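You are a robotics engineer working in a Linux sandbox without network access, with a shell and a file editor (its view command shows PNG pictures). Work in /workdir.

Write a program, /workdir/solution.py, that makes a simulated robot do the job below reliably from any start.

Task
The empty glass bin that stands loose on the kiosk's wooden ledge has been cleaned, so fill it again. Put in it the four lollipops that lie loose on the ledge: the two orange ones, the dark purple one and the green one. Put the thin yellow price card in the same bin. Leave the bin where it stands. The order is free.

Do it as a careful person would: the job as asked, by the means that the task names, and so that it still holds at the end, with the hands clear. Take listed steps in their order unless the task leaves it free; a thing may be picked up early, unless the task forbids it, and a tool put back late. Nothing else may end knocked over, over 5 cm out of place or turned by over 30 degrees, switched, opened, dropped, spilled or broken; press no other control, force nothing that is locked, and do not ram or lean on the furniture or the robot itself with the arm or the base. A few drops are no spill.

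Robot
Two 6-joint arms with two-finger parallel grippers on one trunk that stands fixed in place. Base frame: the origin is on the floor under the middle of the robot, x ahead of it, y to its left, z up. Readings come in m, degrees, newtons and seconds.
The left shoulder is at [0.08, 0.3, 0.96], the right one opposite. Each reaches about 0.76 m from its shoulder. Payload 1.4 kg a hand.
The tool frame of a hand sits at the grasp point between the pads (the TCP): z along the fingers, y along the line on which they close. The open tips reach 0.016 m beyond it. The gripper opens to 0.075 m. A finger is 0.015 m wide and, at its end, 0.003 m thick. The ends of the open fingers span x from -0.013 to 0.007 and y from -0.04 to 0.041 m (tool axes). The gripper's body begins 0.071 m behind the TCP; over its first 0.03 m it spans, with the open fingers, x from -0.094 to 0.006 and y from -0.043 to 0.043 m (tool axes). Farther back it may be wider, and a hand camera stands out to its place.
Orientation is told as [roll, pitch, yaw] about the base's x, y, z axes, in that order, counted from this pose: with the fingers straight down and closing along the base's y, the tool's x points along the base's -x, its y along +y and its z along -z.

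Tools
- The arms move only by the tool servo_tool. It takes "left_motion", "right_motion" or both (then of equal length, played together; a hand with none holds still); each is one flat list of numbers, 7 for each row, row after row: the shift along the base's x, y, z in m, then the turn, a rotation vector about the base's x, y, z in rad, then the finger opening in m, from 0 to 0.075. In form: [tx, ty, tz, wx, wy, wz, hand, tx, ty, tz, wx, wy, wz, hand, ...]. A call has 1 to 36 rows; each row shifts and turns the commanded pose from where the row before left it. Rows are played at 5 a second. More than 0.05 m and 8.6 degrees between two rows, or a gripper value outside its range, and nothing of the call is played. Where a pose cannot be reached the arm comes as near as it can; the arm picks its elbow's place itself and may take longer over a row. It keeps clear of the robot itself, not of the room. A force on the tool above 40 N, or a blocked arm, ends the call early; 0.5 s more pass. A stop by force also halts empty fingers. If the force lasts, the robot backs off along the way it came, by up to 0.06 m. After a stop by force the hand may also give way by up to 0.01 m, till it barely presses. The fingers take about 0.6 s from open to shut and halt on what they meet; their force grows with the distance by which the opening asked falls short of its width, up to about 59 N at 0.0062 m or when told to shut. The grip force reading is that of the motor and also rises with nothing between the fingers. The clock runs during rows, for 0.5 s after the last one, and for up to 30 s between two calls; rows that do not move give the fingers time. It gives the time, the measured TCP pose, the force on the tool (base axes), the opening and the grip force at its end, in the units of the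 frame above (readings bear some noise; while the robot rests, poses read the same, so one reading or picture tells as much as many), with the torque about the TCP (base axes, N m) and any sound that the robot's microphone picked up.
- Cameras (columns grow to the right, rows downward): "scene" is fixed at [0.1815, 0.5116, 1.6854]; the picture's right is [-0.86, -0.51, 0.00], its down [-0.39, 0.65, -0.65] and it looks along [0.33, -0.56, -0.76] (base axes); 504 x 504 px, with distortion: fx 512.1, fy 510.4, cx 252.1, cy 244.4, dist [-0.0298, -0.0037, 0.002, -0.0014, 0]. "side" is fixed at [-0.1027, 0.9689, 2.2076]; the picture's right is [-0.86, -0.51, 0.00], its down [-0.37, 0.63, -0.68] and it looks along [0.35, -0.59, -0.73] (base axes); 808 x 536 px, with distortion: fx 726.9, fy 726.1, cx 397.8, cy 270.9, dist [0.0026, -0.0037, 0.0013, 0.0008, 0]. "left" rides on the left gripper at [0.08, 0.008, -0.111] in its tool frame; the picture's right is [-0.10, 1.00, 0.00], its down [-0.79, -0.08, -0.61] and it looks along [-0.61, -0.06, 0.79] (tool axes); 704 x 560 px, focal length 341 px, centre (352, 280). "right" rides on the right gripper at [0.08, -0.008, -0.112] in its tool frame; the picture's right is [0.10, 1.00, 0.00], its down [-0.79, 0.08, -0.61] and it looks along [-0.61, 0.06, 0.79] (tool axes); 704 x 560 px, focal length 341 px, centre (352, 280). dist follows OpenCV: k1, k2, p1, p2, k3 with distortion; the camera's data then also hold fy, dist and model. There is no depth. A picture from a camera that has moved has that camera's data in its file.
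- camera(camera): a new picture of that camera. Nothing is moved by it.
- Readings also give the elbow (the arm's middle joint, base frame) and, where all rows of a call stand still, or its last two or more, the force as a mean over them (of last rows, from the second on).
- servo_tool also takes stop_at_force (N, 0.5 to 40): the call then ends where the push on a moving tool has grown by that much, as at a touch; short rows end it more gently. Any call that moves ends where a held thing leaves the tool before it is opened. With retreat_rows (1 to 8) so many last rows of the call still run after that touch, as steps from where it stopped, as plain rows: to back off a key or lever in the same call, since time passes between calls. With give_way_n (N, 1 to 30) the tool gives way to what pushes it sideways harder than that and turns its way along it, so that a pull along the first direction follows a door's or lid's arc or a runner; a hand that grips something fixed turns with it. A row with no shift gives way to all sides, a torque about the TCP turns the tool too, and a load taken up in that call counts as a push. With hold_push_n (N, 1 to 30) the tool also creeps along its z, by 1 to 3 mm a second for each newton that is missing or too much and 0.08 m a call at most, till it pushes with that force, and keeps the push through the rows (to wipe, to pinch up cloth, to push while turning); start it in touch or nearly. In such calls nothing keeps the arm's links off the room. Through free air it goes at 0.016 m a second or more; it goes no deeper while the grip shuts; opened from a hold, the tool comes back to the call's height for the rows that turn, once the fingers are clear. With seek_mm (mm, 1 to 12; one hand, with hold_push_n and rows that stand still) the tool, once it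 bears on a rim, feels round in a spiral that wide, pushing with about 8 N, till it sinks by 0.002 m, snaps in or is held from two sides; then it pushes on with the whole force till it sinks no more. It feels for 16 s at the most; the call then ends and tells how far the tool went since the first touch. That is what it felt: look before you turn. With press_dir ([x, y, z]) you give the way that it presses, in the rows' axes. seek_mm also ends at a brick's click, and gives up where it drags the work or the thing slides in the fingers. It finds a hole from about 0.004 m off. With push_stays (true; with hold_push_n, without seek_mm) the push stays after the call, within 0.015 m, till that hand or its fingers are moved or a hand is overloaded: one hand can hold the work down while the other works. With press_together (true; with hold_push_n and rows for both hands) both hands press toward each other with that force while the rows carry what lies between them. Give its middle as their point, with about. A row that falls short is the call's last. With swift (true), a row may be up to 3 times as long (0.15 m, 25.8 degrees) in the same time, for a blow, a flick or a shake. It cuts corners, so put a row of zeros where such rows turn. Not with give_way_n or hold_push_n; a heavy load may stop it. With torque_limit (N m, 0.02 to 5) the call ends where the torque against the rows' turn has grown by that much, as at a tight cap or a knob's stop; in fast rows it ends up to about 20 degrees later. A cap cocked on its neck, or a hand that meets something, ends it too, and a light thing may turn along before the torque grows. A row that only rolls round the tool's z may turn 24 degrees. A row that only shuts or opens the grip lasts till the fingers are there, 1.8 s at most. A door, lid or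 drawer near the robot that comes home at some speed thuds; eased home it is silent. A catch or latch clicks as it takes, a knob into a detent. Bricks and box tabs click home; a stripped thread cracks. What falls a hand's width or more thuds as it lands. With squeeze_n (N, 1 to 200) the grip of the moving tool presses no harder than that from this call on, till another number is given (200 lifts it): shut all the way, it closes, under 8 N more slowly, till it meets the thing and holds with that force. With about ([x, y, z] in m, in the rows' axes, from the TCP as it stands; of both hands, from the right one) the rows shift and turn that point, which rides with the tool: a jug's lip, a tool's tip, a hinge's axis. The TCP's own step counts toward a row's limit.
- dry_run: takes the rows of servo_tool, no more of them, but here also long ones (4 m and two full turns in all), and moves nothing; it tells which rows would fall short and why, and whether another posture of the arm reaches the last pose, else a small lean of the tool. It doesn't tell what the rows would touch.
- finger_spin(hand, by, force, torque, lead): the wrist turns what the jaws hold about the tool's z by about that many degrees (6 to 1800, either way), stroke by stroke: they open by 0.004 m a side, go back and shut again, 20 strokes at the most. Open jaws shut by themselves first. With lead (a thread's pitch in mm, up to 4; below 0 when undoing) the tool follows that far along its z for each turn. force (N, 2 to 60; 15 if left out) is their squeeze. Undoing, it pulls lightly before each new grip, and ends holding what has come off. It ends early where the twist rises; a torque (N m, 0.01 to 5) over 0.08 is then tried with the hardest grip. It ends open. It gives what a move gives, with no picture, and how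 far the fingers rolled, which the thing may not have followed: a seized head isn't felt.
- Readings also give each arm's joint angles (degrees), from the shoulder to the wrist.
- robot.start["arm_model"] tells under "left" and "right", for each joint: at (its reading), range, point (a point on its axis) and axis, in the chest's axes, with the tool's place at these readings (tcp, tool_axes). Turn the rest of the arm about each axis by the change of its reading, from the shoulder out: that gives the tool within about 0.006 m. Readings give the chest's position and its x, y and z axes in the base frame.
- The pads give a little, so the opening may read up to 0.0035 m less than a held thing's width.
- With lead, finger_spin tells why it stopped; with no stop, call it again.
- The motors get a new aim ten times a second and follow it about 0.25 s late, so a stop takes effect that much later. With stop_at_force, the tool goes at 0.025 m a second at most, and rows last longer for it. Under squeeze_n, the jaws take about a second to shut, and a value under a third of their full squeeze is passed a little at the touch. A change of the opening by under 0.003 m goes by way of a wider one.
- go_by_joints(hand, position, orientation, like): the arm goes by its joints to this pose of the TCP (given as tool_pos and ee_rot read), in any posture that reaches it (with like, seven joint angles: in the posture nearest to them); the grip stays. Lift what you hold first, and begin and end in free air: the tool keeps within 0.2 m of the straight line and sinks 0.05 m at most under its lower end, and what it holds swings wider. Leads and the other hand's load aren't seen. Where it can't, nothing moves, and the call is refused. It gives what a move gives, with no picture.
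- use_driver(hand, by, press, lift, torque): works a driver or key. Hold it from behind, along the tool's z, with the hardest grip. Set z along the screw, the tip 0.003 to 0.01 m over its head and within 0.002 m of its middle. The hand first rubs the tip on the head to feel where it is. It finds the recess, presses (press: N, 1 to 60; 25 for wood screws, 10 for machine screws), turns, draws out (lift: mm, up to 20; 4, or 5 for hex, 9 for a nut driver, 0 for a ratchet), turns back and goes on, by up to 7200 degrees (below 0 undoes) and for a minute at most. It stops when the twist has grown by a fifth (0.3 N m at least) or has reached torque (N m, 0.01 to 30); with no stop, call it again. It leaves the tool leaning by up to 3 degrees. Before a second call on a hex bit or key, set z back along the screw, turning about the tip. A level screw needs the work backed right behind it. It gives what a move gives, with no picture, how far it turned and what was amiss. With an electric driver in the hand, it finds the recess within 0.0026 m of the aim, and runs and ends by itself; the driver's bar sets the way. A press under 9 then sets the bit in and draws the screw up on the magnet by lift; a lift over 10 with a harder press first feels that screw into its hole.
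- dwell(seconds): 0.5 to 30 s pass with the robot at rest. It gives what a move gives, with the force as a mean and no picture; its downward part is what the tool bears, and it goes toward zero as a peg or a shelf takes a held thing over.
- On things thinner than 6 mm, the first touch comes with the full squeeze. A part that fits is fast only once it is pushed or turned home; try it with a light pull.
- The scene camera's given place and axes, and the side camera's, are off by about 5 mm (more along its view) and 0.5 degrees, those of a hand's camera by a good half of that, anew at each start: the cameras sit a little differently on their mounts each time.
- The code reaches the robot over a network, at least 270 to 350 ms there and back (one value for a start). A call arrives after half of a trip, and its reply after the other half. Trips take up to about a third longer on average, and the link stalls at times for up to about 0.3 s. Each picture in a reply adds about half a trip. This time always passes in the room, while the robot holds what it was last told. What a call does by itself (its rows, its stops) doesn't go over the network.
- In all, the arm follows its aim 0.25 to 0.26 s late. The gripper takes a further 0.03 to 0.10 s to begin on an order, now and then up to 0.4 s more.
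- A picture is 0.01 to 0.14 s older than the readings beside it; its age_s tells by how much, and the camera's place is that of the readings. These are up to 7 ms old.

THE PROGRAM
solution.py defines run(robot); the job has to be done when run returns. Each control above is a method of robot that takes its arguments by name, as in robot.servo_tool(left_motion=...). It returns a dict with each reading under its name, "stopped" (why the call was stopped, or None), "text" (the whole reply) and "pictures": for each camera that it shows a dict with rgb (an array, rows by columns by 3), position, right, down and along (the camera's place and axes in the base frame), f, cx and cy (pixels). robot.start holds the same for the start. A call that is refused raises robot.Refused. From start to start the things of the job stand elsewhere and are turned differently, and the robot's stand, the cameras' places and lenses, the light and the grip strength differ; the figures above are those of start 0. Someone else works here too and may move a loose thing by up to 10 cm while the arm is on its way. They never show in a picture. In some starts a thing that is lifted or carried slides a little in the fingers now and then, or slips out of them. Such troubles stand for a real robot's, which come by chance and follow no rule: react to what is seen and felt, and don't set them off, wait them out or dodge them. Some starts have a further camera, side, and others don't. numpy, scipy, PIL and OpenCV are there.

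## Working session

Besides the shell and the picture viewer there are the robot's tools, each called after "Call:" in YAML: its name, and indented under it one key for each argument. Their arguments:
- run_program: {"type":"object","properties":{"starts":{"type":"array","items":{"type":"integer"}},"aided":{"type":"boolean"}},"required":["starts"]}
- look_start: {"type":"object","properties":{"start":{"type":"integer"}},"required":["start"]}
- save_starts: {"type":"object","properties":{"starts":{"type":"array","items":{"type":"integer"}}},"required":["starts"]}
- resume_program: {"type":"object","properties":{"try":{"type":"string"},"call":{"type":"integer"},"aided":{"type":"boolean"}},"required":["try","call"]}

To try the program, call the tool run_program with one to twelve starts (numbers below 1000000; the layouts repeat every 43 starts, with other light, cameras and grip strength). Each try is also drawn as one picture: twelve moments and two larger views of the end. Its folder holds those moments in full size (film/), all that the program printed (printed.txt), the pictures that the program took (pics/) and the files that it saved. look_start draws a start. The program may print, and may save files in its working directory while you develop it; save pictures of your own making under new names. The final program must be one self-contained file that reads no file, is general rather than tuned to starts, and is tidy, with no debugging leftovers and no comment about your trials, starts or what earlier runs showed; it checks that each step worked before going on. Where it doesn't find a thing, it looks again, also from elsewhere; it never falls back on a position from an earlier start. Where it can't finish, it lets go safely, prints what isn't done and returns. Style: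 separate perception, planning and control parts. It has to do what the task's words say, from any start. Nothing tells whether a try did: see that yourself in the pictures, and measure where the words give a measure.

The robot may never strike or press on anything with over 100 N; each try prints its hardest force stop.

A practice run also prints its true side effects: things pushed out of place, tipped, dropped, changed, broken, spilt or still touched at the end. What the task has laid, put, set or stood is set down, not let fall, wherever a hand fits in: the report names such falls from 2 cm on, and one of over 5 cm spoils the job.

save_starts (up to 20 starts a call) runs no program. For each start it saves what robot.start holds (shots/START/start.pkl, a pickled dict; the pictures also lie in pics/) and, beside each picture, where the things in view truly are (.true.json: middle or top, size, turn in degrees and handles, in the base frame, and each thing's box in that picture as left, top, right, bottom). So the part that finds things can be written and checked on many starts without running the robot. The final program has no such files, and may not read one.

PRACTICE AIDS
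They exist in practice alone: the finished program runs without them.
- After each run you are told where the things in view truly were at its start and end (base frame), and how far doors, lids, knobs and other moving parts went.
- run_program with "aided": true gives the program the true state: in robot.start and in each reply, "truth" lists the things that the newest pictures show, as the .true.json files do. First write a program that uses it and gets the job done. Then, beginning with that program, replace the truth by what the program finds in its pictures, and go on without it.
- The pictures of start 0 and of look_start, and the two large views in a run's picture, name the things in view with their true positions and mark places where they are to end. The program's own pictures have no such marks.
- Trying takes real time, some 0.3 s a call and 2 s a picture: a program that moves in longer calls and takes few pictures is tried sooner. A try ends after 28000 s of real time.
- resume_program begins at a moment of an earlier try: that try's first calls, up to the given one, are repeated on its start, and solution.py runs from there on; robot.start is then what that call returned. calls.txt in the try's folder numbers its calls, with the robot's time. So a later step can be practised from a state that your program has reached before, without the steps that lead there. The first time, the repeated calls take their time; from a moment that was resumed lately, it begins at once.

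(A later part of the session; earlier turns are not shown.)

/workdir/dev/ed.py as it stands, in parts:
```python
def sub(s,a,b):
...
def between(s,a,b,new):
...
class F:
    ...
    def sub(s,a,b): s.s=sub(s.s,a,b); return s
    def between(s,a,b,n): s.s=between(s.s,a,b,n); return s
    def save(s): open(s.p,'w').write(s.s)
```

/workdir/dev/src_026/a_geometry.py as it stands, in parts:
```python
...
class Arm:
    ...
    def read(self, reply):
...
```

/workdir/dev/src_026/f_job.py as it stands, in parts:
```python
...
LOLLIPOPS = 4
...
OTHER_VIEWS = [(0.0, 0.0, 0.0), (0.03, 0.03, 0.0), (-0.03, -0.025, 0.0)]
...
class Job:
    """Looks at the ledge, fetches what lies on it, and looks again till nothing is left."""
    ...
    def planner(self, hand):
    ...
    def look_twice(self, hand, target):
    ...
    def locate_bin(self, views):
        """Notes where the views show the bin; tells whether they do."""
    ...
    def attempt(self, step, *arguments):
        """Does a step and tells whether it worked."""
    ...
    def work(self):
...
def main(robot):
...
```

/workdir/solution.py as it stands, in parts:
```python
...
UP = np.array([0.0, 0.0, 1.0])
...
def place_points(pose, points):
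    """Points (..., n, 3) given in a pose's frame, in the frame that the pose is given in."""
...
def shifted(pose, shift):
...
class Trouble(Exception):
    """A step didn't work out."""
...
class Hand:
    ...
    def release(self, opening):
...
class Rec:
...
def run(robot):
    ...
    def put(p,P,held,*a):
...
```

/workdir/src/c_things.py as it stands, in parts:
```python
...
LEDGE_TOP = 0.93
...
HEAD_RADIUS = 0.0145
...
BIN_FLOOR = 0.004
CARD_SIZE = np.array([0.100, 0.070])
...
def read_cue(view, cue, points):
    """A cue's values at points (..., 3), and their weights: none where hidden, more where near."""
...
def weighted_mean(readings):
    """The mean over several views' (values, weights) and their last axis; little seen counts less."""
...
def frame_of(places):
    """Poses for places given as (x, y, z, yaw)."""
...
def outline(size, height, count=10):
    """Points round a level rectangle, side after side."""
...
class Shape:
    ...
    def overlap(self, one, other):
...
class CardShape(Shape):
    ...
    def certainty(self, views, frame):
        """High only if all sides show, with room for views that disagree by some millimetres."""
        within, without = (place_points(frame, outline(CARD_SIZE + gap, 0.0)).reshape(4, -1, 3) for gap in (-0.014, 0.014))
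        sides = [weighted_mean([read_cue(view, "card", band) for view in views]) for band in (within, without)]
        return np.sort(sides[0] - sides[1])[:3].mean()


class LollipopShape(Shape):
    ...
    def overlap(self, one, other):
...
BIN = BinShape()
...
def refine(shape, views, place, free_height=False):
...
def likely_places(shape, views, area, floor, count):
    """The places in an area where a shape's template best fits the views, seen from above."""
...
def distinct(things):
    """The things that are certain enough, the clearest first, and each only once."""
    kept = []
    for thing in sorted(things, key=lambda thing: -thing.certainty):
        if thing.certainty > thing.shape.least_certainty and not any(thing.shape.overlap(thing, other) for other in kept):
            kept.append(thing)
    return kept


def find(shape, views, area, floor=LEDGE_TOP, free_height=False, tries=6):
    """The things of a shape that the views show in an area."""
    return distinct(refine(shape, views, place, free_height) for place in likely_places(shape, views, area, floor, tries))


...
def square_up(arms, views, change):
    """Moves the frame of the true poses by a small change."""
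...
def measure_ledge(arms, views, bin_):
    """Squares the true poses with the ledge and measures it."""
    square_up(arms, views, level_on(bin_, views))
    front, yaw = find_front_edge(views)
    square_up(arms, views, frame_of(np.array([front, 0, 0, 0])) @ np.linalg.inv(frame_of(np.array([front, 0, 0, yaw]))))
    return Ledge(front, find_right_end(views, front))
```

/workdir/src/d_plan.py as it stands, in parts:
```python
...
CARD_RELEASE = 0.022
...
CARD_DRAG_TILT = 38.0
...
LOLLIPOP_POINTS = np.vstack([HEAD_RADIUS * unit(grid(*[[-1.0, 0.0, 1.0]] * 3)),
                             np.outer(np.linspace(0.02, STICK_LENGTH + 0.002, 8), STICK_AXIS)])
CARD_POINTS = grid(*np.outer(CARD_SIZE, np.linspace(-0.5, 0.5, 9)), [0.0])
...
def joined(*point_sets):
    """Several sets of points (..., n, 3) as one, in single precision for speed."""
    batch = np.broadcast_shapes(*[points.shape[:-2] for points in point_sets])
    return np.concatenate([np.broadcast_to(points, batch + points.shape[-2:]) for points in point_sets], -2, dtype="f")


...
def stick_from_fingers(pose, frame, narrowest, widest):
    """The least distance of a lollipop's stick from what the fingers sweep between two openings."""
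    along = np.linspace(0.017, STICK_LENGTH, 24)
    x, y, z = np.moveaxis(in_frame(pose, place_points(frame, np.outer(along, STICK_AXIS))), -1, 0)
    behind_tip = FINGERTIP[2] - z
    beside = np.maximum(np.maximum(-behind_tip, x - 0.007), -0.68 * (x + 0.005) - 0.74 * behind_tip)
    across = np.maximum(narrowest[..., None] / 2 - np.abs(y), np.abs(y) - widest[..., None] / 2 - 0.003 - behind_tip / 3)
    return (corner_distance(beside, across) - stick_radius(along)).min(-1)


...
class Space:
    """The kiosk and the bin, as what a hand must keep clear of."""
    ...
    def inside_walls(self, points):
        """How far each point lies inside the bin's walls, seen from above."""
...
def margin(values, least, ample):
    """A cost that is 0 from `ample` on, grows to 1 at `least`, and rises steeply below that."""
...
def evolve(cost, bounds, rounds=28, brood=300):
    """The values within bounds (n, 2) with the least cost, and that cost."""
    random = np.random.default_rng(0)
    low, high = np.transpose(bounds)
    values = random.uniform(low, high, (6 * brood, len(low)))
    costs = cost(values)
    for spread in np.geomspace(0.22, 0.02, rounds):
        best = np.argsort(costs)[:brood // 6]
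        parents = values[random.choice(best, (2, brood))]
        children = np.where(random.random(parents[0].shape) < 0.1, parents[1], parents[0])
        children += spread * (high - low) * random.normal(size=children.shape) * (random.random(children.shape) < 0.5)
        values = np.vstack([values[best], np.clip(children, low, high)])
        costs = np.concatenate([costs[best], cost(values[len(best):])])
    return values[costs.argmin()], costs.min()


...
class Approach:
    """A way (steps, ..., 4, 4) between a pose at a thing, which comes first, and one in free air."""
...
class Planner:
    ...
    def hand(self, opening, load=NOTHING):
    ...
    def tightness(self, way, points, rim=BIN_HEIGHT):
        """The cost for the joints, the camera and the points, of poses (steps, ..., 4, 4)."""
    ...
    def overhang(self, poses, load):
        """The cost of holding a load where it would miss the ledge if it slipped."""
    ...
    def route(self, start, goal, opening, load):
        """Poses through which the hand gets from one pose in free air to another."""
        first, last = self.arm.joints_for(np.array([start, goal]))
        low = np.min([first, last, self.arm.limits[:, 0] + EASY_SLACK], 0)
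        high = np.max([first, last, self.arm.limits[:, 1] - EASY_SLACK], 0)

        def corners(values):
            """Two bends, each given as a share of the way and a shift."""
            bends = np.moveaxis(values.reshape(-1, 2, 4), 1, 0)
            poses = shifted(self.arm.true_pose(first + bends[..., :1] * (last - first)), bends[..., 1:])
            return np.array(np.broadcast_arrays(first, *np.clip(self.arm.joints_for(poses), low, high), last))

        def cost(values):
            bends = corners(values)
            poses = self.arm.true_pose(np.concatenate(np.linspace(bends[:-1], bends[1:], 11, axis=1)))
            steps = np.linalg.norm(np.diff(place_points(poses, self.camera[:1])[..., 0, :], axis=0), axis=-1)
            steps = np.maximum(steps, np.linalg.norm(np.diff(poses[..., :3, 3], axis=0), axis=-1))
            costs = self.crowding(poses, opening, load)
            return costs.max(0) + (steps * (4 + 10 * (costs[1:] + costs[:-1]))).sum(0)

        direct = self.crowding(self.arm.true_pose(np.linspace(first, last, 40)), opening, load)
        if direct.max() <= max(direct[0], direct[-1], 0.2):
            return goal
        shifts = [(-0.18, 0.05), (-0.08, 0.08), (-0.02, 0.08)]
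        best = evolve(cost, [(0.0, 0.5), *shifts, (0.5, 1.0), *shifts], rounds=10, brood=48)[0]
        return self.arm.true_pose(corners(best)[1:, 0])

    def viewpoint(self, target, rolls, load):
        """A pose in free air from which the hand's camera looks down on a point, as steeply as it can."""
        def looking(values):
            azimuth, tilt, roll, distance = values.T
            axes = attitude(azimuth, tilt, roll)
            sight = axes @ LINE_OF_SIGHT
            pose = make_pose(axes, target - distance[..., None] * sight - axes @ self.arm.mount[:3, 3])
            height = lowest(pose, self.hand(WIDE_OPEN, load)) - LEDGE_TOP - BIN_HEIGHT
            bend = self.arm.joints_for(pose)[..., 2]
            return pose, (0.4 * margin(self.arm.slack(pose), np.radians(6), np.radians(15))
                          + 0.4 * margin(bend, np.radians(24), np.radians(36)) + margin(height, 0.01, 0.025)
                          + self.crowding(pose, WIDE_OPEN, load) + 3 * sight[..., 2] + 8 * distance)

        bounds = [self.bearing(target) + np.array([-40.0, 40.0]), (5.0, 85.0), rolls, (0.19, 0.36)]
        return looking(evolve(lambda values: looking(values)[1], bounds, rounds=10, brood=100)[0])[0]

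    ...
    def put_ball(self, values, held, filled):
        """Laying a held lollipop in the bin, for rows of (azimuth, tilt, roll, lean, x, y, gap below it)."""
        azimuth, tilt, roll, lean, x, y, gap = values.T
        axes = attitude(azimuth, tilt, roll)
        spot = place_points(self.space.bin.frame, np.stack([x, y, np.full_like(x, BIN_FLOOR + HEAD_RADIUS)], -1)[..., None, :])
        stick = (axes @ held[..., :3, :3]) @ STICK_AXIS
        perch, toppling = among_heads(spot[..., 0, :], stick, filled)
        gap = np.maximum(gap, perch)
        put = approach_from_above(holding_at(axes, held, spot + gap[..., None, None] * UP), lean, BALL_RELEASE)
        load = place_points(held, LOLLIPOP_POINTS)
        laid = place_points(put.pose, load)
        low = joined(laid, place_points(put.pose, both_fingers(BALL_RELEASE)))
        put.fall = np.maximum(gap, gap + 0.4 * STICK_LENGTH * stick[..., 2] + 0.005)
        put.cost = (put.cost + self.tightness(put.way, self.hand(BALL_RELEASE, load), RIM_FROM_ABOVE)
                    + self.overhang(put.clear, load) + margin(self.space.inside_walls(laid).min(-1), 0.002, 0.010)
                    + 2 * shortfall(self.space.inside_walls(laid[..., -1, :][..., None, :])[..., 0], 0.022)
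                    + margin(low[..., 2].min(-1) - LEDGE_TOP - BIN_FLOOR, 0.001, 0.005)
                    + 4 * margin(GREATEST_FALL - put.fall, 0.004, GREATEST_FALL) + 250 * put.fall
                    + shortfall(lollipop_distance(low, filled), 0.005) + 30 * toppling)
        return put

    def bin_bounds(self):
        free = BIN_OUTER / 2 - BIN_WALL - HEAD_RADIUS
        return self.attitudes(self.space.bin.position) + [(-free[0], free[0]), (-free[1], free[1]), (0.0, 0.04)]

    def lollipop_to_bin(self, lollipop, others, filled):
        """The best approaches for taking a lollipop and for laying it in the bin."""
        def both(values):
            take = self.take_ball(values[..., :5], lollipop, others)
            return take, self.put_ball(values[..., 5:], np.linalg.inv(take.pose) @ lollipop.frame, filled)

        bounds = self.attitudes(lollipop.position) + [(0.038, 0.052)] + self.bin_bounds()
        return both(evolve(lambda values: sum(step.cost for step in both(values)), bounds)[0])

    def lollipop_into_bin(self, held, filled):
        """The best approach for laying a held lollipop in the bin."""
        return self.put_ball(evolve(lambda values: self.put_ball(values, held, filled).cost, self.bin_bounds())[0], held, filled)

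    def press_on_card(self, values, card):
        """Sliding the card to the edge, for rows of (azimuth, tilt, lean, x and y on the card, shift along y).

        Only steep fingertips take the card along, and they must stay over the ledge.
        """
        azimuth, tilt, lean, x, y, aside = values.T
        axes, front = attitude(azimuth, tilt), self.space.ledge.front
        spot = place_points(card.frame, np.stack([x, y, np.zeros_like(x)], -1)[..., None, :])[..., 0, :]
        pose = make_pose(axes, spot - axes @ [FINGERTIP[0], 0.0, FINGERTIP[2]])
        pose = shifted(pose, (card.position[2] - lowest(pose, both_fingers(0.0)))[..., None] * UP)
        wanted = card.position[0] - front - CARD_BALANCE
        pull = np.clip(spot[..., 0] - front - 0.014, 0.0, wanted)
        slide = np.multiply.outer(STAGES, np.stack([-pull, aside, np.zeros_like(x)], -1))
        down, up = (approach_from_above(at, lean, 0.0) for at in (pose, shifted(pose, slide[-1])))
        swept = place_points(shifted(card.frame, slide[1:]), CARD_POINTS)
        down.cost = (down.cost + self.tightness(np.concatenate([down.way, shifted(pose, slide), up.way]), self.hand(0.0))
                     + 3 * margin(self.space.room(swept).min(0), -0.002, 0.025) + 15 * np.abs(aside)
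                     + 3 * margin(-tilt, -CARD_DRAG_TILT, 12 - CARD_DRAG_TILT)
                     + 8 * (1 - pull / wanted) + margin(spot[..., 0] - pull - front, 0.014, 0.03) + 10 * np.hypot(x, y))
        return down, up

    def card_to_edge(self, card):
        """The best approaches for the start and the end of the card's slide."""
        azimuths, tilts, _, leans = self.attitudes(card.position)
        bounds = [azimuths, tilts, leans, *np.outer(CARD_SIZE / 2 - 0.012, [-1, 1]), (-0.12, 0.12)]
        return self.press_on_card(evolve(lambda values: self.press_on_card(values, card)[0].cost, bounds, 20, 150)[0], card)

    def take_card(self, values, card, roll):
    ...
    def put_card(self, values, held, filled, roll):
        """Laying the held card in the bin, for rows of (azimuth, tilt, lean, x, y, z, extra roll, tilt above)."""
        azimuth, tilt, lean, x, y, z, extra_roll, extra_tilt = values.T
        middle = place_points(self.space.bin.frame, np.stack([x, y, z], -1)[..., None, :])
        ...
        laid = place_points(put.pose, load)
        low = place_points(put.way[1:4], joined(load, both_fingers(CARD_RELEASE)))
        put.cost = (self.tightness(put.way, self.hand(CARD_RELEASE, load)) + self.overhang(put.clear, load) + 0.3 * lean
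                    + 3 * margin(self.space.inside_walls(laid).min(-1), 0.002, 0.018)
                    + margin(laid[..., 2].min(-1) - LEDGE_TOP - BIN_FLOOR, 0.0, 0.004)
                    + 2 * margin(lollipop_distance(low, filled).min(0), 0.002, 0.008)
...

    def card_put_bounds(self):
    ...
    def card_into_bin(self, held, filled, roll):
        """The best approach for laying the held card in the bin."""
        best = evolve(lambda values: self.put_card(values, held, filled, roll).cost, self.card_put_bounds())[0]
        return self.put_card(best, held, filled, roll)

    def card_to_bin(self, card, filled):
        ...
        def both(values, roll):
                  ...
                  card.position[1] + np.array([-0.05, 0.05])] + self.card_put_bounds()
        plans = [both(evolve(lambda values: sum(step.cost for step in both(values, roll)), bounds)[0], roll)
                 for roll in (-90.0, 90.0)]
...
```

```bash
cd /workdir; cat src/f_job.py; cat dev/rec.py
```

```text
# ======================================================================================
# The job
# ======================================================================================

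LOLLIPOPS = 4
ROUNDS = 7
# Poses as (x, y, z, azimuth, tilt, roll) for the left hand; the right one mirrors them.
PARKED = (0.30, 0.38, 1.04, 15, 8, 0)
SURVEY = [(0.41, 0.22, 1.085, -10, 20, 0), (0.48, 0.17, 1.10, 0, 33, 0), (0.50, 0.13, 1.09, -10, 33, 65),
          (0.44, 0.04, 1.09, -30, 33, 0), (0.52, 0.07, 1.10, -25, 38, -70), (0.52, 0.12, 1.09, -35, 52, 10),
          (0.38, 0.15, 1.07, 5, 60, 0), (0.35, 0.19, 1.05, -5, 85, -85)]
# What each hand looks at in a scan, counted from the ledge's right end, and how scans differ.
SCAN = {"left": (0.50, 0.41, 0.32), "right": (0.05, 0.14, 0.23)}
OTHER_VIEWS = [(0.0, 0.0, 0.0), (0.03, 0.03, 0.0), (-0.03, -0.025, 0.0)]
ROLLED = ((50.0, 90.0), (-90.0, -50.0))
HOVER = 2
BALL_SQUEEZE = 30.0
BALL_WIDTHS = (0.023, 0.038)
FULL_SQUEEZE = 200.0


def mirrored(hand, x, y, z, azimuth, tilt, roll):
    side = SIDE[hand.name]
    return make_pose(attitude(side * azimuth, tilt, side * roll), [x, side * y, z])


def around(thing, reach):
    return thing.position[:2] + [[-reach], [reach]]


def obstacle_under(points):
    """Stands in for an unseen thing in the bin, on which the lowest of the points may have come to rest."""
    return Thing(LOLLIPOP, np.append(points[points[:, 2].argmin()] - HEAD_RADIUS * UP, 0.0), 0.0)


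def feasible(*approaches):
    """The first of the approaches, if all of them can be made."""
    if any(approach.cost > HOPELESS for approach in approaches):
        raise Trouble("there is no room for the hand")
    return approaches[0]


class Job:
    """Looks at the ledge, fetches what lies on it, and looks again till nothing is left."""

    def __init__(self, robot):
        self.hands = [Hand(robot, name) for name in HANDS]
        self.space, self.working = None, None
        self.loose, self.card = [], None
        self.filled, self.lollipops_in, self.card_in = [], 0, False

    # ---- Getting about ----

    def planner(self, hand):
        return Planner(hand.arm, self.space)

    def travel(self, hand, goal, opening=WIDE_OPEN):
        """Takes a hand through free air, with the other one out of the way; a load keeps its grip."""
        if self.working is not hand:
            self.park()
            self.working = hand
        hand.withdraw()
        if not hand.holding:
            hand.asked_opening = float(opening)
        for _ in range(2):
            if hand.move(self.planner(hand).route(hand.pose, goal, max(hand.opening, hand.asked_opening), hand.load)):
                return
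        raise Trouble("the hand fell short of where it was sent")

    def park(self):
        if self.working:
            self.travel(self.working, mirrored(self.working, *PARKED))
            self.working = None

    def approach(self, hand, approach):
        self.travel(hand, feasible(approach).clear, approach.opening)
        hand.enter(approach.way)

    # ---- Looking ----

    def look_down(self, hand, target, rolls):
        self.travel(hand, self.planner(hand).viewpoint(target, rolls, hand.load))
        return hand.look()

    def look_twice(self, hand, target):
        return [self.look_down(hand, target, rolls) for rolls in ROLLED]

    def survey(self):
        """Calibrates the arms and measures the ledge, with views from elsewhere if the first don't do."""
        arms, views = {hand.name: hand.arm for hand in self.hands}, []
        for hand in self.hands:
            hand.move(mirrored(hand, *PARKED))
        for again in range(3):
            for hand in self.hands:
                for pose in SURVEY:
                    hand.move(shifted(mirrored(hand, *pose), again * np.array([-0.015, 0.0, 0.005])))
                    views.append(hand.look())
                hand.move(mirrored(hand, *PARKED))
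            agreement = Calibration(arms, views).solve()
            bins = find(BIN, views, BIN_AREA, free_height=True)
            if agreement > 0.35 and bins:
                ledge = measure_ledge(arms, views, bins[0])
                self.space = Space(ledge, refine(BIN, views, np.array([*bins[0].place[:2], LEDGE_TOP, bins[0].place[3]])))
                return
        raise Trouble("the bin wasn't found")

    def scan(self, shift):
        """Looks over the whole ledge."""
        ledge, views = self.space.ledge, []
        for hand in self.hands:
            for rolls, order in zip(ROLLED, (1, -1)):
                for along in SCAN[hand.name][::order]:
                    target = np.array([ledge.front + LEDGE_DEPTH / 2, ledge.right_end + along, LEDGE_TOP])
                    views.append(self.look_down(hand, target + shift, rolls))
        if not self.locate_bin(views):
            raise Trouble("the bin isn't in view")
        self.note_contents(views)
        found = self.space.outside(find(LOLLIPOP, views, ledge.area, tries=16))
        self.loose = [thing for rank, thing in enumerate(found)
                      if thing.certainty > 0.55 or rank < LOLLIPOPS - self.lollipops_in]
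        self.card = next(iter(self.space.outside(find(CARD, views, ledge.area))), None)

    def locate_bin(self, views):
        """Notes where the views show the bin; tells whether they do."""
        found = find(BIN, views, self.space.ledge.area)
        if found:
            self.space.bin = found[0]
        return bool(found)

    def note_contents(self, views):
        def in_bin(shapes, reach, tries):
            area, floor = around(self.space.bin, reach), LEDGE_TOP + BIN_FLOOR
            return self.space.inside(distinct(
                thing for shape in shapes for thing in find(shape, views, area, floor, True, tries)))

        self.filled = in_bin(PILED_LOLLIPOPS, 0.08, 8)[:LOLLIPOPS]
        self.lollipops_in = max(self.lollipops_in, sum(thing.certainty > 0.6 for thing in self.filled))
        self.card_in |= bool(in_bin([CARD_IN_BIN], 0.05, 4))

    def look_at_bin(self, hand):
        """Makes sure where the bin stands, and gives the views."""
        target = np.maximum(self.space.bin.position, [self.space.ledge.front + LEDGE_DEPTH / 2, -np.inf, 0.0])
        views = self.look_twice(hand, target)
        if not self.locate_bin(views):
            raise Trouble("the bin isn't where it was")
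        return views

    def look_for(self, hand, thing, within):
        """The thing as a close look shows it now, if it is no farther than that from where it was."""
        area = np.clip(around(thing, 0.11), *self.space.ledge.area)
        found = self.space.outside(find(thing.shape, self.look_twice(hand, thing.position), area, tries=8))
        found.sort(key=lambda other: np.linalg.norm(other.position - thing.position))
        if not found or np.linalg.norm(found[0].position - thing.position) > within:
            raise Trouble(f"a {thing.shape.name} isn't where it was")
        return found[0]

    def still_there(self, hand, thing, least_certainty):
        """Tells whether a picture from where the hand is shows a thing at its noted place."""
        seen = refine(thing.shape, [hand.look()], thing.place)
        moved = np.linalg.norm((seen.place - thing.place) * [1.0, 1.0, 1.0, 0.06])
        return moved < 0.010 and seen.certainty > least_certainty

    # ---- Fetching ----

    def deliver(self, hand, take, plan_put):
        """Lays what the hand holds in the bin, or, failing that, back where it was taken.

        Tells whether the place where it was let go is within the bin, as a new look shows that.
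        """
        way_back = Approach(hand.way_out, take.opening)
        for _ in range(3):
            try:
                put = feasible(plan_put())
                self.travel(hand, put.clear)
                if not self.still_there(hand, self.space.bin, 0.3):
                    self.look_at_bin(hand)
                    put = feasible(plan_put())
                    self.travel(hand, put.clear)
                hand.enter(put.way)
                if put.fall + (hand.pose - put.pose)[2, 3] > GREATEST_FALL:
                    self.filled.append(obstacle_under(place_points(hand.pose, hand.load)))
                    raise Trouble("the hand didn't get low enough in the bin")
            except Trouble as trouble:
                if not hand.holding:
                    raise
                print(f"Trying again: {trouble}.")
            else:
                laid = place_points(hand.pose, hand.load.mean(0, keepdims=True))
                hand.release(put.opening)
                self.note_contents(self.look_at_bin(hand))
                return self.space.inside_walls(laid)[0] > 0
        self.attempt(self.approach, hand, way_back)
        hand.release(take.opening)
        hand.way_out = take.way
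        raise Trouble("the way into the bin is blocked")

    def fetch_lollipop(self, thing):
        others = [other for other in self.loose if other is not thing]

        def plan(hand):
            return self.planner(hand).lollipop_to_bin(thing, others, self.filled)

        hand = min(self.hands, key=lambda hand: sum(step.cost for step in plan(hand)))
        for _ in range(2):
            thing = self.look_for(hand, thing, 0.03)
            take = feasible(*plan(hand))
            self.approach(hand, Approach(take.way[HOVER:], take.opening))
            if self.still_there(hand, thing, 0.3):
                break
        hand.enter(take.way[:HOVER + 1])
        width = hand.grip(BALL_SQUEEZE)
        if not BALL_WIDTHS[0] < width < BALL_WIDTHS[1]:
            hand.release(take.opening)
            raise Trouble("the fingers missed a lollipop's head")
        held = np.linalg.inv(hand.pose) @ thing.frame
        held[1, 3] = 0.0
        hand.load, hand.load_width = place_points(held, LOLLIPOP_POINTS), width
        self.loose, before = others, self.lollipops_in
        if not self.deliver(hand, take, lambda: self.planner(hand).lollipop_into_bin(held, self.filled)):
            raise Trouble("a lollipop was let go beside the bin")
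        self.lollipops_in = max(self.lollipops_in, before + 1)

    def slide_card(self, hand):
        """Draws the card toward the ledge's edge under the shut fingertips."""
        down, up = self.planner(hand).card_to_edge(self.card)
        self.approach(hand, Approach(shifted(down.way, 0.007 * UP), 0.0, down.cost))
        view = hand.look()
        seen = refine(CARD, [view], self.card.place, free_height=True)
        if np.linalg.norm(seen.position - self.card.position) > 0.015 or CARD.score([view], seen.frame) < 0.25:
            raise Trouble("the card isn't under the fingertips")
        try:
            hand.drag(up.pose)
        finally:
            moved = (hand.pose - down.pose)[:3, 3] * [1.0, 1.0, 0.0]
            hand.way_out = shifted(down.way, moved)
            self.card.place[:3] += moved

    def fetch_card(self):
        hand = min(self.hands, key=lambda hand: self.planner(hand).card_to_edge(self.card)[0].cost)
        self.card = self.look_for(hand, self.card, 0.1)
        for _ in range(4):
            if self.card.position[0] < self.space.ledge.front + CARD_BALANCE + 0.006:
                break
            self.slide_card(hand)
            self.card = self.look_for(hand, self.card, 0.1)
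        take = feasible(*self.planner(hand).card_to_bin(self.card, self.filled))
        self.approach(hand, take)
        if hand.grip(FULL_SQUEEZE) > LEDGE_THICKNESS / 3:
            hand.release(take.opening)
            self.space.ledge.front -= 0.003
            raise Trouble("the fingers pinched the ledge with the card")
        held = np.linalg.inv(take.pose) @ self.card.frame
        hand.load, hand.load_width = place_points(held, CARD_POINTS), 0.0
        hand.way_out = shifted(take.pose, np.outer([0.0, 0.02, 0.05], UP))
        hand.move(hand.way_out[1:], stride=0.012)
        if refine(CARD, [hand.look()], self.card.place).certainty > CARD.least_certainty:
            hand.load = NOTHING
            raise Trouble("the fingers missed the card")
        self.card, self.card_in = None, False
        roll = 90.0 * np.sign(take.pose[2, 1])
        self.deliver(hand, take, lambda: self.planner(hand).card_into_bin(held, self.filled, roll))
        if not self.card_in:
            raise Trouble("the card that was laid in the bin isn't seen there")

    # ---- The whole ----

    def attempt(self, step, *arguments):
        """Does a step and tells whether it worked."""
        try:
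            step(*arguments)
        except Trouble as trouble:
            print(f"Setback: {trouble}.")
            return False
        return True

    @property
    def undone(self):
        missing = max(LOLLIPOPS - self.lollipops_in, len(self.loose))
        return ([f"{missing} of the lollipops"] if missing else []) + (["the price card"] if self.card or not self.card_in else [])

    def work(self):
        for round_ in range(ROUNDS):
            if not self.attempt(self.scan, np.array(OTHER_VIEWS[round_ % len(OTHER_VIEWS)])):
                continue
            if not self.undone or round_ == ROUNDS - 1 or (round_ > 2 and not self.loose and not self.card):
                return
            for thing in sorted(self.loose, key=lambda thing: thing.position[0]):
                self.attempt(self.fetch_lollipop, thing)
            if self.card and (self.lollipops_in >= LOLLIPOPS or round_ > 1):
                self.attempt(self.fetch_card)


def main(robot):
    job = Job(robot)
    if job.attempt(job.survey):
        job.work()
        any(job.attempt(job.park) for _ in range(3))
    print(f"Not seen in the bin: {' and '.join(job.undone)}." if job.undone else "The lollipops and the card are in the bin.")


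import pickle, time, traceback
np.set_printoptions(linewidth=200, suppress=True, precision=3)
LOGF=open('dbg.txt','w')
def dbg(*a): print(*a,file=LOGF,flush=True)
def att(p):
    z=p[:3,2]; az=np.degrees(np.arctan2(z[1],z[0])); t=np.degrees(np.arccos(-z[2])); R=attitude(az,t).T@p[:3,:3]
    return '%d/%d/%d'%(round(az),round(t),round(np.degrees(np.arctan2(R[1,0],R[0,0]))))
class Rec:
    """development recorder"""
    def __init__(s,robot): s.r=robot; s.start=robot.start; s.Refused=robot.Refused; s.log=[]; s.notes=[]; s.pics=0
    def __getattr__(s,name):
        def call(**kw):
            r=getattr(s.r,name)(**kw)
            c=dict(r); c['pictures']={k:{a:b for a,b in p.items() if a!='rgb'} for k,p in r.get('pictures',{}).items()}
            s.pics+=len(c['pictures'])
            if r.get('stopped'): dbg('  STOPPED',len(s.log)+1,r['stopped'])
            s.log.append((name,kw,c)); return r
        return call
    def save(s):
        st=dict(s.start); st['pictures']={k:{a:b for a,b in p.items() if a!='rgb'} for k,p in st['pictures'].items()}
        pickle.dump((st,s.log,s.notes),open('rec.pkl','wb'))
def spy(owner,name,tell,before=None):
    f=owner[name] if isinstance(owner,dict) else getattr(owner,name)
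    def g(*a,**k):
        if before: before(*a,**k)
        r=f(*a,**k); tell(r,*a,**k); return r
    if isinstance(owner,dict): owner[name]=g
    else: setattr(owner,name,g)
def tr(r):
    """truth of the things of the job"""
    out=[]
    for t in r.get('truth',[]):
        n=t['name']; c=t.get('centre',t.get('top'))
        if n=='price card' or ('lollipop' in n and abs(c[1])<0.36 and c[2]<1.15): out.append('%s(%d %d %d %d)'%(n[0],*np.round(np.array(c)*1e3),t.get('yaw',0)))
    return ' '.join(out)
def run(robot):
    r=Rec(robot); G=globals(); depth=[0]
    at=lambda: '[c%d p%d]'%(len(r.log),r.pics)
    _print=print
    def loud(*a,**k):
        _print(*a,**k)
        if 'file' not in k: dbg(at(),'PRINT',*a)
    G['print']=loud
    def f0(*a,**k): depth[0]+=1; f0.all=[]
    def f1(res,shape,views,*a,**k):
        depth[0]-=1; rest=[t.certainty for t in f0.all if not any(shape.overlap(t,o) for o in res)]
        (len(a)<2 or shape is BIN) and dbg(at(),'find',shape.name+('-in' if len(a)>1 else ''),len(views),*['%s %.2f;'%(t.place,t.certainty) for t in res],'next %.2f'%max(rest,default=0))
    spy(G,'find',f1,f0)
    spy(G,'refine',lambda t,shape,views,place,*a,**k: f0.all.append(t) if depth[0] else dbg(at(),'refine',shape.name,len(views),t.place,'d',((t.place-place)*[1e3,1e3,1e3,57.3]).round(1),'%.2f'%t.certainty))
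    spy(Job,'note_contents',lambda x,j,vs: dbg(at(),'contents',['%.2f'%t.certainty for t in j.filled],j.lollipops_in,j.card_in))
    spy(Calibration,'solve',lambda s,*a: dbg(at(),'calib %.2f'%s))
    def lev(l,arms,views,b):
        dbg(at(),l); r.notes.append(('cal',{h:(a.errors,a.levelling) for h,a in arms.items()},(l.front,l.right_end),[v.wobble for v in views]))
    spy(G,'measure_ledge',lev)
    def en(res,hand,way):
        e=step_between(way[0],hand.pose); dbg(at(),'entered',(e[:3]*1e3).round(1),np.degrees(e[3:]).round(1),'F',hand.reply[hand.name+'_contact_force'],'lows',[round(1e3*(n[4][2,3]-n[3][2,3])) for n in r.notes[en.k:] if n[0]=='move'])
    def en0(*a): en.k=len(r.notes)
    spy(Hand,'enter',en,en0)
    spy(Hand,'grip',lambda w,hand,*a,**k: dbg(at(),'grip',hand.name,w,hand.reply[hand.name+'_grip_force']))
    spy(Hand,'release',lambda w,hand,*a,**k: dbg(at(),'release',hand.name,hand.opening))
    spy(Hand,'play',lambda w,hand,steps,**k: 'hold_push_n' in k and dbg(at(),'rub',(np.sum(steps,0)*np.r_[[1e3]*3,[57.3]*3]).round(0),(hand.pose[:3,3]*1e3).round(1),att(hand.pose),hand.reply[hand.name+'_contact_force']))
    spy(Hand,'ease_off',lambda w,hand,sl: dbg(at(),'ease_off',(sl*np.r_[[1e3]*3,[57.3]*3]).round(0),(hand.pose[:3,3]*1e3).round(1),att(hand.pose)))
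    two=lambda tag: lambda p,P,t,*a: dbg(at(),tag,P.arm.hand,t.place,att(p[0].pose),'%.1f'%p[0].cost,'o%.3f'%p[0].opening,att(p[1].pose),'%.1f'%p[1].cost,p[0].pose[:3,3],p[1].pose[:3,3])
    spy(Planner,'lollipop_to_bin',two('PLAN')); spy(Planner,'card_to_edge',two('DRAG')); spy(Planner,'card_to_bin',two('CARD'))
    def put(p,P,held,*a):
        dbg(at(),'PUT',att(p.pose),'%.1f'%p.cost,(p.pose@held)[:3,3]); r.notes.append(('put',len(r.log),p.way,held))
    spy(Planner,'lollipop_into_bin',put); spy(Planner,'card_into_bin',put)
    def ro(res,P,start,goal,opening,load):
        q=joint_path(P.arm,P.arm.joints_for(np.concatenate([start[None],np.reshape(res,(-1,4,4))])),0.008); pts=place_points(P.arm.true_pose(q),P.hand(opening,load))
        room=P.space.room(pts); k=room.argmin()
        if room[k]<0.008 and 1<k<len(q)-2: dbg(at(),'tight route %.1f'%(room[k]*1e3),k,len(q),att(start),att(goal))
    spy(Planner,'route',ro)
    spy(Hand,'move',lambda res,hand,poses,*a,**k: r.notes.append(('move',len(r.log),hand.name,np.reshape(poses,(-1,4,4))[-1],hand.pose)))
    if 'more_spies' in G: more_spies(r,at)
    try: main(r)
    finally:
        r.save(); dbg('cpu %.0f'%time.process_time())
```

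```bash
cd /workdir; grep -n -B12 -A10 "left the tool" runs/027_start249/dbg.txt | cut -c1-260; echo ------; grep -n -B14 -A8 "isn't where" runs/027_start223/dbg.txt | cut -c1-260; ls runs/027_start249
```

```text
32-[c144 p38] refine bin 1 [ 0.646 -0.07   0.93   3.004] d [ 0.8 -2.3  0.  -0.4] 0.51
33-[c146 p38] entered [-0.1  1.1 -0.6] [0.  0.1 0.1] F [5.0, 3.4, 1.7] lows [1, -1]
34-[c147 p38] release right 0.036
35-[c154 p40] find bin 2 [ 0.645 -0.069  0.93   3.005] 0.69; next 0.31
36-[c154 p40] contents ['0.82', '0.78'] 2 False
37-[c154 p40] PLAN left [ 0.663 -0.168  0.945  4.694] -33/75/-23 147.8 o0.044 6/64/2 17.3 [ 0.654 -0.161  0.949] [ 0.593 -0.039  0.995]
38-[c154 p40] PLAN right [ 0.663 -0.168  0.945  4.694] -10/36/45 13.8 o0.038 48/45/48 10.9 [ 0.657 -0.168  0.955] [ 0.601 -0.045  0.986]
39-[c160 p42] find lollipop 2 [ 0.606 -0.095  0.945  0.038] 0.77; [ 0.662 -0.17   0.945  4.712] 0.74; next 0.00
40-[c160 p42] PLAN right [ 0.662 -0.17   0.945  4.712] -15/37/41 11.4 o0.038 40/43/43 10.0 [ 0.656 -0.17   0.955] [ 0.6   -0.045  0.984]
41-[c164 p42] entered [0.4 0.9 0.4] [ 0.2 -0.2  0. ] F [-13.6, -3.9, -4.1] lows [-1, 1, 0]
42-[c166 p43] refine lollipop 1 [ 0.665 -0.171  0.945  4.681] d [ 2.6 -0.8  0.  -1.8] 0.34
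43-[c171 p43] entered [-0.9  0.8  2.6] [-0.2 -0.1  0. ] F [-11.0, -3.6, -3.8] lows [-1, 5, 2, 1, 3]
44:  STOPPED 172 stopped in row 5 (right hand): the held thing left the tool; the commanded pose is now the measured one
45:[c172 p43] PRINT Setback: a move was stopped (stopped in row 5 (right hand): the held thing left the tool; the commanded pose is now the measured one).
46-[c172 p43] PLAN left [0.678 0.147 0.945 0.019] -1/62/7 1.3 o0.049 -32/62/-8 12.6 [0.67  0.148 0.946] [ 0.619 -0.08   0.981]
47-[c172 p43] PLAN right [0.678 0.147 0.945 0.019] 24/75/28 25.6 o0.038 36/41/-30 10.2 [0.667 0.142 0.95 ] [ 0.625 -0.092  0.989]
48-[c180 p45] find lollipop 2 [0.679 0.148 0.945 0.006] 0.81; next 0.23
49-[c180 p45] PLAN left [0.679 0.148 0.945 0.006] 2/63/-10 1.7 o0.048 -26/61/-10 12.0 [0.67  0.148 0.947] [ 0.62  -0.079  0.981]
50-[c184 p45] entered [-0.8 -0.4 -0.3] [-0.1  0.1 -0.3] F [-0.9, 1.5, 0.7] lows [5, 6, 0]
51-[c186 p46] refine lollipop 1 [0.676 0.149 0.945 0.006] d [-2.6  0.4  0.   0. ] 0.37
52-[c189 p46] entered [ 0.6 -0.3  1.6] [ 0.  -0.3  0.1] F [3.2, -1.4, 0.7] lows [2, 0, 2]
53-[c190 p46] grip left 0.0291 29.8
54-[c190 p46] PUT -25/61/-8 11.7 [ 0.624 -0.081  0.978]
55-[c194 p47] refine bin 1 [ 0.652 -0.07   0.93   2.98 ] d [ 7.1 -1.1  0.  -1.4] 0.08
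------
22-[c124 p34] release left 0.0372
23-[c131 p36] find bin 2 [0.629 0.004 0.93  2.824] 0.57; next 0.34
24-[c131 p36] contents ['0.77'] 1 False
25-[c131 p36] PLAN left [0.594 0.204 0.945 6.028] -22/43/10 1.1 o0.050 -12/44/6 7.0 [0.588 0.207 0.95 ] [0.6   0.025 0.973]
26-[c131 p36] PLAN right [0.594 0.204 0.945 6.028] 34/75/14 3.1 o0.047 4/56/13 7.9 [0.587 0.199 0.946] [0.61  0.029 0.973]
27-[c137 p38] find lollipop 2 [0.594 0.206 0.945 6.022] 0.89; [0.644 0.228 0.945 0.287] 0.74; next 0.00
28-[c137 p38] PLAN left [0.594 0.206 0.945 6.022] 29/46/10 1.3 o0.049 0/47/12 6.7 [0.587 0.203 0.949] [0.602 0.032 0.969]
29-[c141 p38] entered [ 0.6  0.2 -1.5] [-0.   0.   0.2] F [5.5, -2.7, 0.6] lows [-3, -1, -1]
30-[c143 p39] refine lollipop 1 [0.601 0.208 0.945 5.984] d [ 7.1  1.5  0.  -2.1] 0.89
31-[c145 p39] entered [0.5 0.8 0.8] [-0.1 -0.2  0.1] F [0.5, -0.3, 2.2] lows [1, 1]
32-[c146 p39] grip left 0.0283 27.1
33-[c146 p39] PUT 2/48/13 6.0 [0.612 0.032 0.963]
34-[c150 p40] refine bin 1 [ 0.629 -0.001  0.93   2.824] d [ 0.4 -5.2  0.   0. ] 0.25
35-[c156 p42] find bin 2 next 0.37
36:[c156 p42] PRINT Trying again: the bin isn't where it was.
37-[c156 p42] PUT 2/48/13 6.0 [0.612 0.032 0.963]
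38-[c159 p43] refine bin 1 [ 0.629 -0.001  0.93   2.824] d [ 0.4 -5.6  0.   0. ] 0.32
39-[c161 p43] entered [-0.5  1.  -0. ] [0.4 0.1 0.2] F [-5.4, 2.5, -1.1] lows [1, 0]
40-[c162 p43] release left 0.0362
41-[c169 p45] find bin 2 [0.629 0.004 0.93  2.83 ] 0.48; next 0.28
42-[c169 p45] contents ['0.66', '0.62'] 2 False
43-[c169 p45] PLAN left [0.644 0.228 0.945 0.256] 1/36/23 3.9 o0.041 -35/42/-12 8.0 [0.638 0.228 0.952] [0.587 0.018 0.977]
44-[c169 p45] PLAN right [0.644 0.228 0.945 0.256] 35/75/25 146.7 o0.041 2/53/12 11.4 [0.635 0.221 0.949] [0.586 0.017 0.99 ]
calls.txt
dbg.txt
film
film.png
pics
printed.txt
rec.pkl
solution.py
```

```bash
cd /workdir; cp -r src dev/src_027; awk 'length>118 {print FILENAME":"FNR": "length}' src/*.py; cat src/*.py > /tmp/all.py; python -m pyflakes /tmp/all.py 2>&1 | head; python - <<'E'
import ast,re,collections
s=open('/tmp/all.py').read(); t=ast.parse(s)
names=set()
for n in ast.walk(t):
    if isinstance(n,(ast.FunctionDef,ast.ClassDef)): names.add(n.name)
    if isinstance(n,ast.Name) and isinstance(n.ctx,ast.Store): names.add(n.id)
    if isinstance(n,ast.Attribute) and isinstance(n.ctx,ast.Store): names.add(n.attr)
print([n for n in names if len(re.findall(r'\b'+n+r'\b',s))<2])
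E
cat dev/ed.py; cat runs/027_start249/printed.txt; ls runs/027_start249/pics | head -5
```

```text
src/c_things.py:138: 123
src/c_things.py:254: 122
src/c_things.py:261: 122
src/c_things.py:323: 120
src/d_plan.py:49: 119
src/d_plan.py:68: 121
src/d_plan.py:312: 127
src/d_plan.py:344: 129
src/d_plan.py:361: 121
src/d_plan.py:364: 120
src/d_plan.py:371: 124
src/d_plan.py:399: 120
src/f_job.py:105: 122
src/f_job.py:281: 131
src/f_job.py:300: 126
python3.13: No module named pyflakes
['main']
def sub(s,a,b):
    assert s.count(a)==1,(s.count(a),a); return s.replace(a,b)
def between(s,a,b,new):
    i=s.index(a); j=s.index(b,i); return s[:i]+new+s[j:]
class F:
    def __init__(s,p): s.p='/workdir/'+p; s.s=open(s.p).read()
    def sub(s,a,b): s.s=sub(s.s,a,b); return s
    def between(s,a,b,n): s.s=between(s.s,a,b,n); return s
    def save(s): open(s.p,'w').write(s.s)
Setback: a move was stopped (stopped in row 5 (right hand): the held thing left the tool; the commanded pose is now the measured one).
The lollipops and the card are in the bin.
000_left.json
000_left.png
000_right.json
000_right.png
000_scene.json
```

```bash
cd /workdir/dev; python - <<'E'
from ed import F
f=F('src/c_things.py')
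f.sub('''        within, without = (place_points(frame, outline(CARD_SIZE + gap, 0.0)).reshape(4, -1, 3) for gap in (-0.014, 0.014))
        sides = [weighted_mean([read_cue(view, "card", band) for view in views]) for band in (within, without)]
        return np.sort(sides[0] - sides[1])[:3].mean()
''','''        bands = (place_points(frame, outline(CARD_SIZE + gap, 0.0)).reshape(4, -1, 3) for gap in (-0.014, 0.014))
        within, without = (weighted_mean([read_cue(view, "card", band) for view in views]) for band in bands)
        return np.sort(within - without)[:3].mean()
''')
f.sub('''        if thing.certainty > thing.shape.least_certainty and not any(thing.shape.overlap(thing, other) for other in kept):
''','''        repeated = any(thing.shape.overlap(thing, other) for other in kept)
        if thing.certainty > thing.shape.least_certainty and not repeated:
''')
f.sub('''    return distinct(refine(shape, views, place, free_height) for place in likely_places(shape, views, area, floor, tries))
''','''    places = likely_places(shape, views, area, floor, tries)
    return distinct(refine(shape, views, place, free_height) for place in places)
''')
f.sub('''    square_up(arms, views, frame_of(np.array([front, 0, 0, 0])) @ np.linalg.inv(frame_of(np.array([front, 0, 0, yaw]))))
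''','''    square, seen = frame_of(np.array([[front, 0, 0, 0], [front, 0, 0, yaw]]))
    square_up(arms, views, square @ np.linalg.inv(seen))
''')
f.save()
f=F('src/d_plan.py')
f.sub('''    return np.concatenate([np.broadcast_to(points, batch + points.shape[-2:]) for points in point_sets], -2, dtype="f")
''','''    alike = [np.broadcast_to(points, batch + points.shape[-2:]) for points in point_sets]
    return np.concatenate(alike, -2, dtype=np.float32)
''')
f.sub('''    across = np.maximum(narrowest[..., None] / 2 - np.abs(y), np.abs(y) - widest[..., None] / 2 - 0.003 - behind_tip / 3)
''','''    finger_back = widest[..., None] / 2 + 0.003 + behind_tip / 3
    across = np.maximum(narrowest[..., None] / 2 - np.abs(y), np.abs(y) - finger_back)
''')
f.sub('''        spot = place_points(self.space.bin.frame, np.stack([x, y, np.full_like(x, BIN_FLOOR + HEAD_RADIUS)], -1)[..., None, :])
''','''        on_floor = np.stack([x, y, np.full_like(x, BIN_FLOOR + HEAD_RADIUS)], -1)
        spot = place_points(self.space.bin.frame, on_floor[..., None, :])
''')
f.sub('''        return self.put_ball(evolve(lambda values: self.put_ball(values, held, filled).cost, self.bin_bounds())[0], held, filled)
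''','''        best = evolve(lambda values: self.put_ball(values, held, filled).cost, self.bin_bounds())
        return self.put_ball(best, held, filled)
''')
f.sub('''        down.cost = (down.cost + self.tightness(np.concatenate([down.way, shifted(pose, slide), up.way]), self.hand(0.0))
''','''        whole_way = np.concatenate([down.way, shifted(pose, slide), up.way])
        down.cost = (down.cost + self.tightness(whole_way, self.hand(0.0))
''')
f.sub('''                     + 3 * margin(-tilt, -CARD_DRAG_TILT, 12 - CARD_DRAG_TILT)
                     + 8 * (1 - pull / wanted) + margin(spot[..., 0] - pull - front, 0.014, 0.03) + 10 * np.hypot(x, y))
''','''                     + 3 * margin(-tilt, -CARD_DRAG_TILT, 12 - CARD_DRAG_TILT) + 8 * (1 - pull / wanted)
                     + margin(spot[..., 0] - pull - front, 0.014, 0.03) + 10 * np.hypot(x, y))
''')
f.sub('''        return self.press_on_card(evolve(lambda values: self.press_on_card(values, card)[0].cost, bounds, 20, 150)[0], card)
''','''        best = evolve(lambda values: self.press_on_card(values, card)[0].cost, bounds, rounds=20, brood=150)
        return self.press_on_card(best, card)
''')
f.sub('''        put.cost = (self.tightness(put.way, self.hand(CARD_RELEASE, load)) + self.overhang(put.clear, load) + 0.3 * lean
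                    + 3 * margin(self.space.inside_walls(laid).min(-1), 0.002, 0.018)
''','''        put.cost = (self.tightness(put.way, self.hand(CARD_RELEASE, load)) + self.overhang(put.clear, load)
                    + 0.3 * lean + 3 * margin(self.space.inside_walls(laid).min(-1), 0.002, 0.018)
''')
# evolve gives only the values
f.sub('"""The values within bounds (n, 2) with the least cost, and that cost."""','"""The values within bounds (n, 2) with the least cost."""')
f.sub('return values[costs.argmin()], costs.min()','return values[costs.argmin()]')
f.sub('rounds=10, brood=48)[0]','rounds=10, brood=48)')
f.sub('rounds=10, brood=100)[0])[0]','rounds=10, brood=100))[0]')
f.sub('for step in both(values)), bounds)[0])','for step in both(values)), bounds))')
f.sub('self.card_put_bounds())[0]','self.card_put_bounds())')
f.sub('for step in both(values, roll)), bounds)[0], roll)','for step in both(values, roll)), bounds), roll)')
f.sub('''    def bin_bounds(self):
        free =''','''    def ball_put_bounds(self):
        free =''')
f.s=f.s.replace('self.bin_bounds()','self.ball_put_bounds()')
f.save()

f=F('src/f_job.py')
f.sub('''        self.space, self.working = None, None
''','''        self.space, self.working, self.origin = None, None, None
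''')
f.sub('''                self.space = Space(ledge, refine(BIN, views, np.array([*bins[0].place[:2], LEDGE_TOP, bins[0].place[3]])))
''','''                x, y, _, yaw = bins[0].place
                self.space = Space(ledge, refine(BIN, views, np.array([x, y, LEDGE_TOP, yaw])))
''')
f.sub('''        views = self.look_twice(hand, target)
        if not self.locate_bin(views):
            raise Trouble("the bin isn't where it was")
        return views
''','''        for shift in OTHER_VIEWS:
            views = self.look_twice(hand, target + shift)
            if self.locate_bin(views):
                return views
        raise Trouble("the bin isn't where it was")
''')
f.between('    def deliver(self','        for _ in range(3):\n            try:','''    def note_load(self, hand, take, load, width):
        """Notes what a hand now holds and how that gets back to where it was taken."""
        hand.load, hand.load_width = load, width
        self.origin = (take, Approach(hand.way_out, take.opening))

    def put_back(self, hand):
        """Lays what the hand holds back where it was taken."""
        take, way_back = self.origin
        self.attempt(self.approach, hand, way_back)
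        hand.release(take.opening)
        hand.way_out = take.way

    def deliver(self, hand, plan_put):
        """Lays what the hand holds in the bin; tells whether a new look shows the bin round that place."""
''')
f.sub('''        self.attempt(self.approach, hand, way_back)
        hand.release(take.opening)
        hand.way_out = take.way
        raise Trouble("the way into the bin is blocked")
''','''        raise Trouble("the way into the bin is blocked")
''')
f.sub('''        hand.load, hand.load_width = place_points(held, LOLLIPOP_POINTS), width
''','''        self.note_load(hand, take, place_points(held, LOLLIPOP_POINTS), width)
''')
f.sub('self.deliver(hand, take, lambda: self.planner(hand).lollipop_into_bin','self.deliver(hand, lambda: self.planner(hand).lollipop_into_bin')
f.sub('self.deliver(hand, take, lambda: self.planner(hand).card_into_bin','self.deliver(hand, lambda: self.planner(hand).card_into_bin')
f.sub('''        hand.load, hand.load_width = place_points(held, CARD_POINTS), 0.0
        hand.way_out = shifted(take.pose, np.outer([0.0, 0.02, 0.05], UP))
''','''        hand.way_out = shifted(take.pose, np.outer([0.0, 0.02, 0.05], UP))
        self.note_load(hand, take, place_points(held, CARD_POINTS), 0.0)
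''')
f.sub('''    @property
    def undone(self):
        missing = max(LOLLIPOPS - self.lollipops_in, len(self.loose))
        return ([f"{missing} of the lollipops"] if missing else []) + (["the price card"] if self.card or not self.card_in else [])
''','''    def fetch(self, step, *arguments):
        """Attempts to fetch a thing, and leaves the hand empty in any case."""
        self.attempt(step, *arguments)
        if self.working and self.working.holding:
            self.attempt(self.put_back, self.working)

    @property
    def undone(self):
        """What isn't known to be in the bin."""
        missing = max(LOLLIPOPS - self.lollipops_in, len(self.loose))
        lollipops = [f"{missing} of the lollipops"] if missing else []
        return lollipops + (["the price card"] if self.card or not self.card_in else [])
''')
f.sub('self.attempt(self.fetch_lollipop, thing)','self.fetch(self.fetch_lollipop, thing)')
f.sub('self.attempt(self.fetch_card)','self.fetch(self.fetch_card)')
f.sub('''    def work(self):
''','''    def work(self):
        """Scans and fetches in rounds; the card waits for the lollipops, since it would cover the bin's floor."""
''')
f.s=f.s[:f.s.index('def main(robot)')]+'''def main(robot):
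    job = Job(robot)
    if job.attempt(job.survey):
        job.work()
        for _ in range(3):
            if job.attempt(job.park):
                break
    if job.undone:
        print(f"Not done. Not seen in the bin: {' and '.join(job.undone)}.")
    else:
        print("The lollipops and the card are in the bin.")
'''
f.save()
E
cd /workdir; grep -n "evolve(" src/*.py; awk 'length>118 {print FILENAME":"FNR": "length}' src/*.py; grep -ln "evolve\|bin_bounds" dev/*.py
cat > final.sh <<'E'
#!/bin/bash
cd /workdir; cat src/*.py | sed 's/^def main(robot):/def run(robot):/' > solution.py; python -m py_compile solution.py; rm -rf __pycache__
E
chmod +x final.sh; ./final.sh; tail -50 solution.py
```

```text
src/d_plan.py:159:def evolve(cost, bounds, rounds=28, brood=300):
src/d_plan.py:272:        best = evolve(cost, [(0.0, 0.5), *shifts, (0.5, 1.0), *shifts], rounds=10, brood=48)
src/d_plan.py:289:        return looking(evolve(lambda values: looking(values)[1], bounds, rounds=10, brood=100))[0]
src/d_plan.py:343:        return both(evolve(lambda values: sum(step.cost for step in both(values)), bounds))
src/d_plan.py:347:        best = evolve(lambda values: self.put_ball(values, held, filled).cost, self.ball_put_bounds())
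src/d_plan.py:376:        best = evolve(lambda values: self.press_on_card(values, card)[0].cost, bounds, rounds=20, brood=150)
src/d_plan.py:418:        best = evolve(lambda values: self.put_card(values, held, filled, roll).cost, self.card_put_bounds())
src/d_plan.py:429:        plans = [both(evolve(lambda values: sum(step.cost for step in both(values, roll)), bounds), roll)
dev/p8.py
            raise Trouble("the card that was laid in the bin isn't seen there")

    # ---- The whole ----

    def attempt(self, step, *arguments):
        """Does a step and tells whether it worked."""
        try:
            step(*arguments)
        except Trouble as trouble:
            print(f"Setback: {trouble}.")
            return False
        return True

    def fetch(self, step, *arguments):
        """Attempts to fetch a thing, and leaves the hand empty in any case."""
        self.attempt(step, *arguments)
        if self.working and self.working.holding:
            self.attempt(self.put_back, self.working)

    @property
    def undone(self):
        """What isn't known to be in the bin."""
        missing = max(LOLLIPOPS - self.lollipops_in, len(self.loose))
        lollipops = [f"{missing} of the lollipops"] if missing else []
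        return lollipops + (["the price card"] if self.card or not self.card_in else [])

    def work(self):
        """Scans and fetches in rounds; the card waits for the lollipops, since it would cover the bin's floor."""
        for round_ in range(ROUNDS):
            if not self.attempt(self.scan, np.array(OTHER_VIEWS[round_ % len(OTHER_VIEWS)])):
                continue
            if not self.undone or round_ == ROUNDS - 1 or (round_ > 2 and not self.loose and not self.card):
                return
            for thing in sorted(self.loose, key=lambda thing: thing.position[0]):
                self.fetch(self.fetch_lollipop, thing)
            if self.card and (self.lollipops_in >= LOLLIPOPS or round_ > 1):
                self.fetch(self.fetch_card)


def run(robot):
    job = Job(robot)
    if job.attempt(job.survey):
        job.work()
        for _ in range(3):
            if job.attempt(job.park):
                break
    if job.undone:
        print(f"Not done. Not seen in the bin: {' and '.join(job.undone)}.")
    else:
        print("The lollipops and the card are in the bin.")
```

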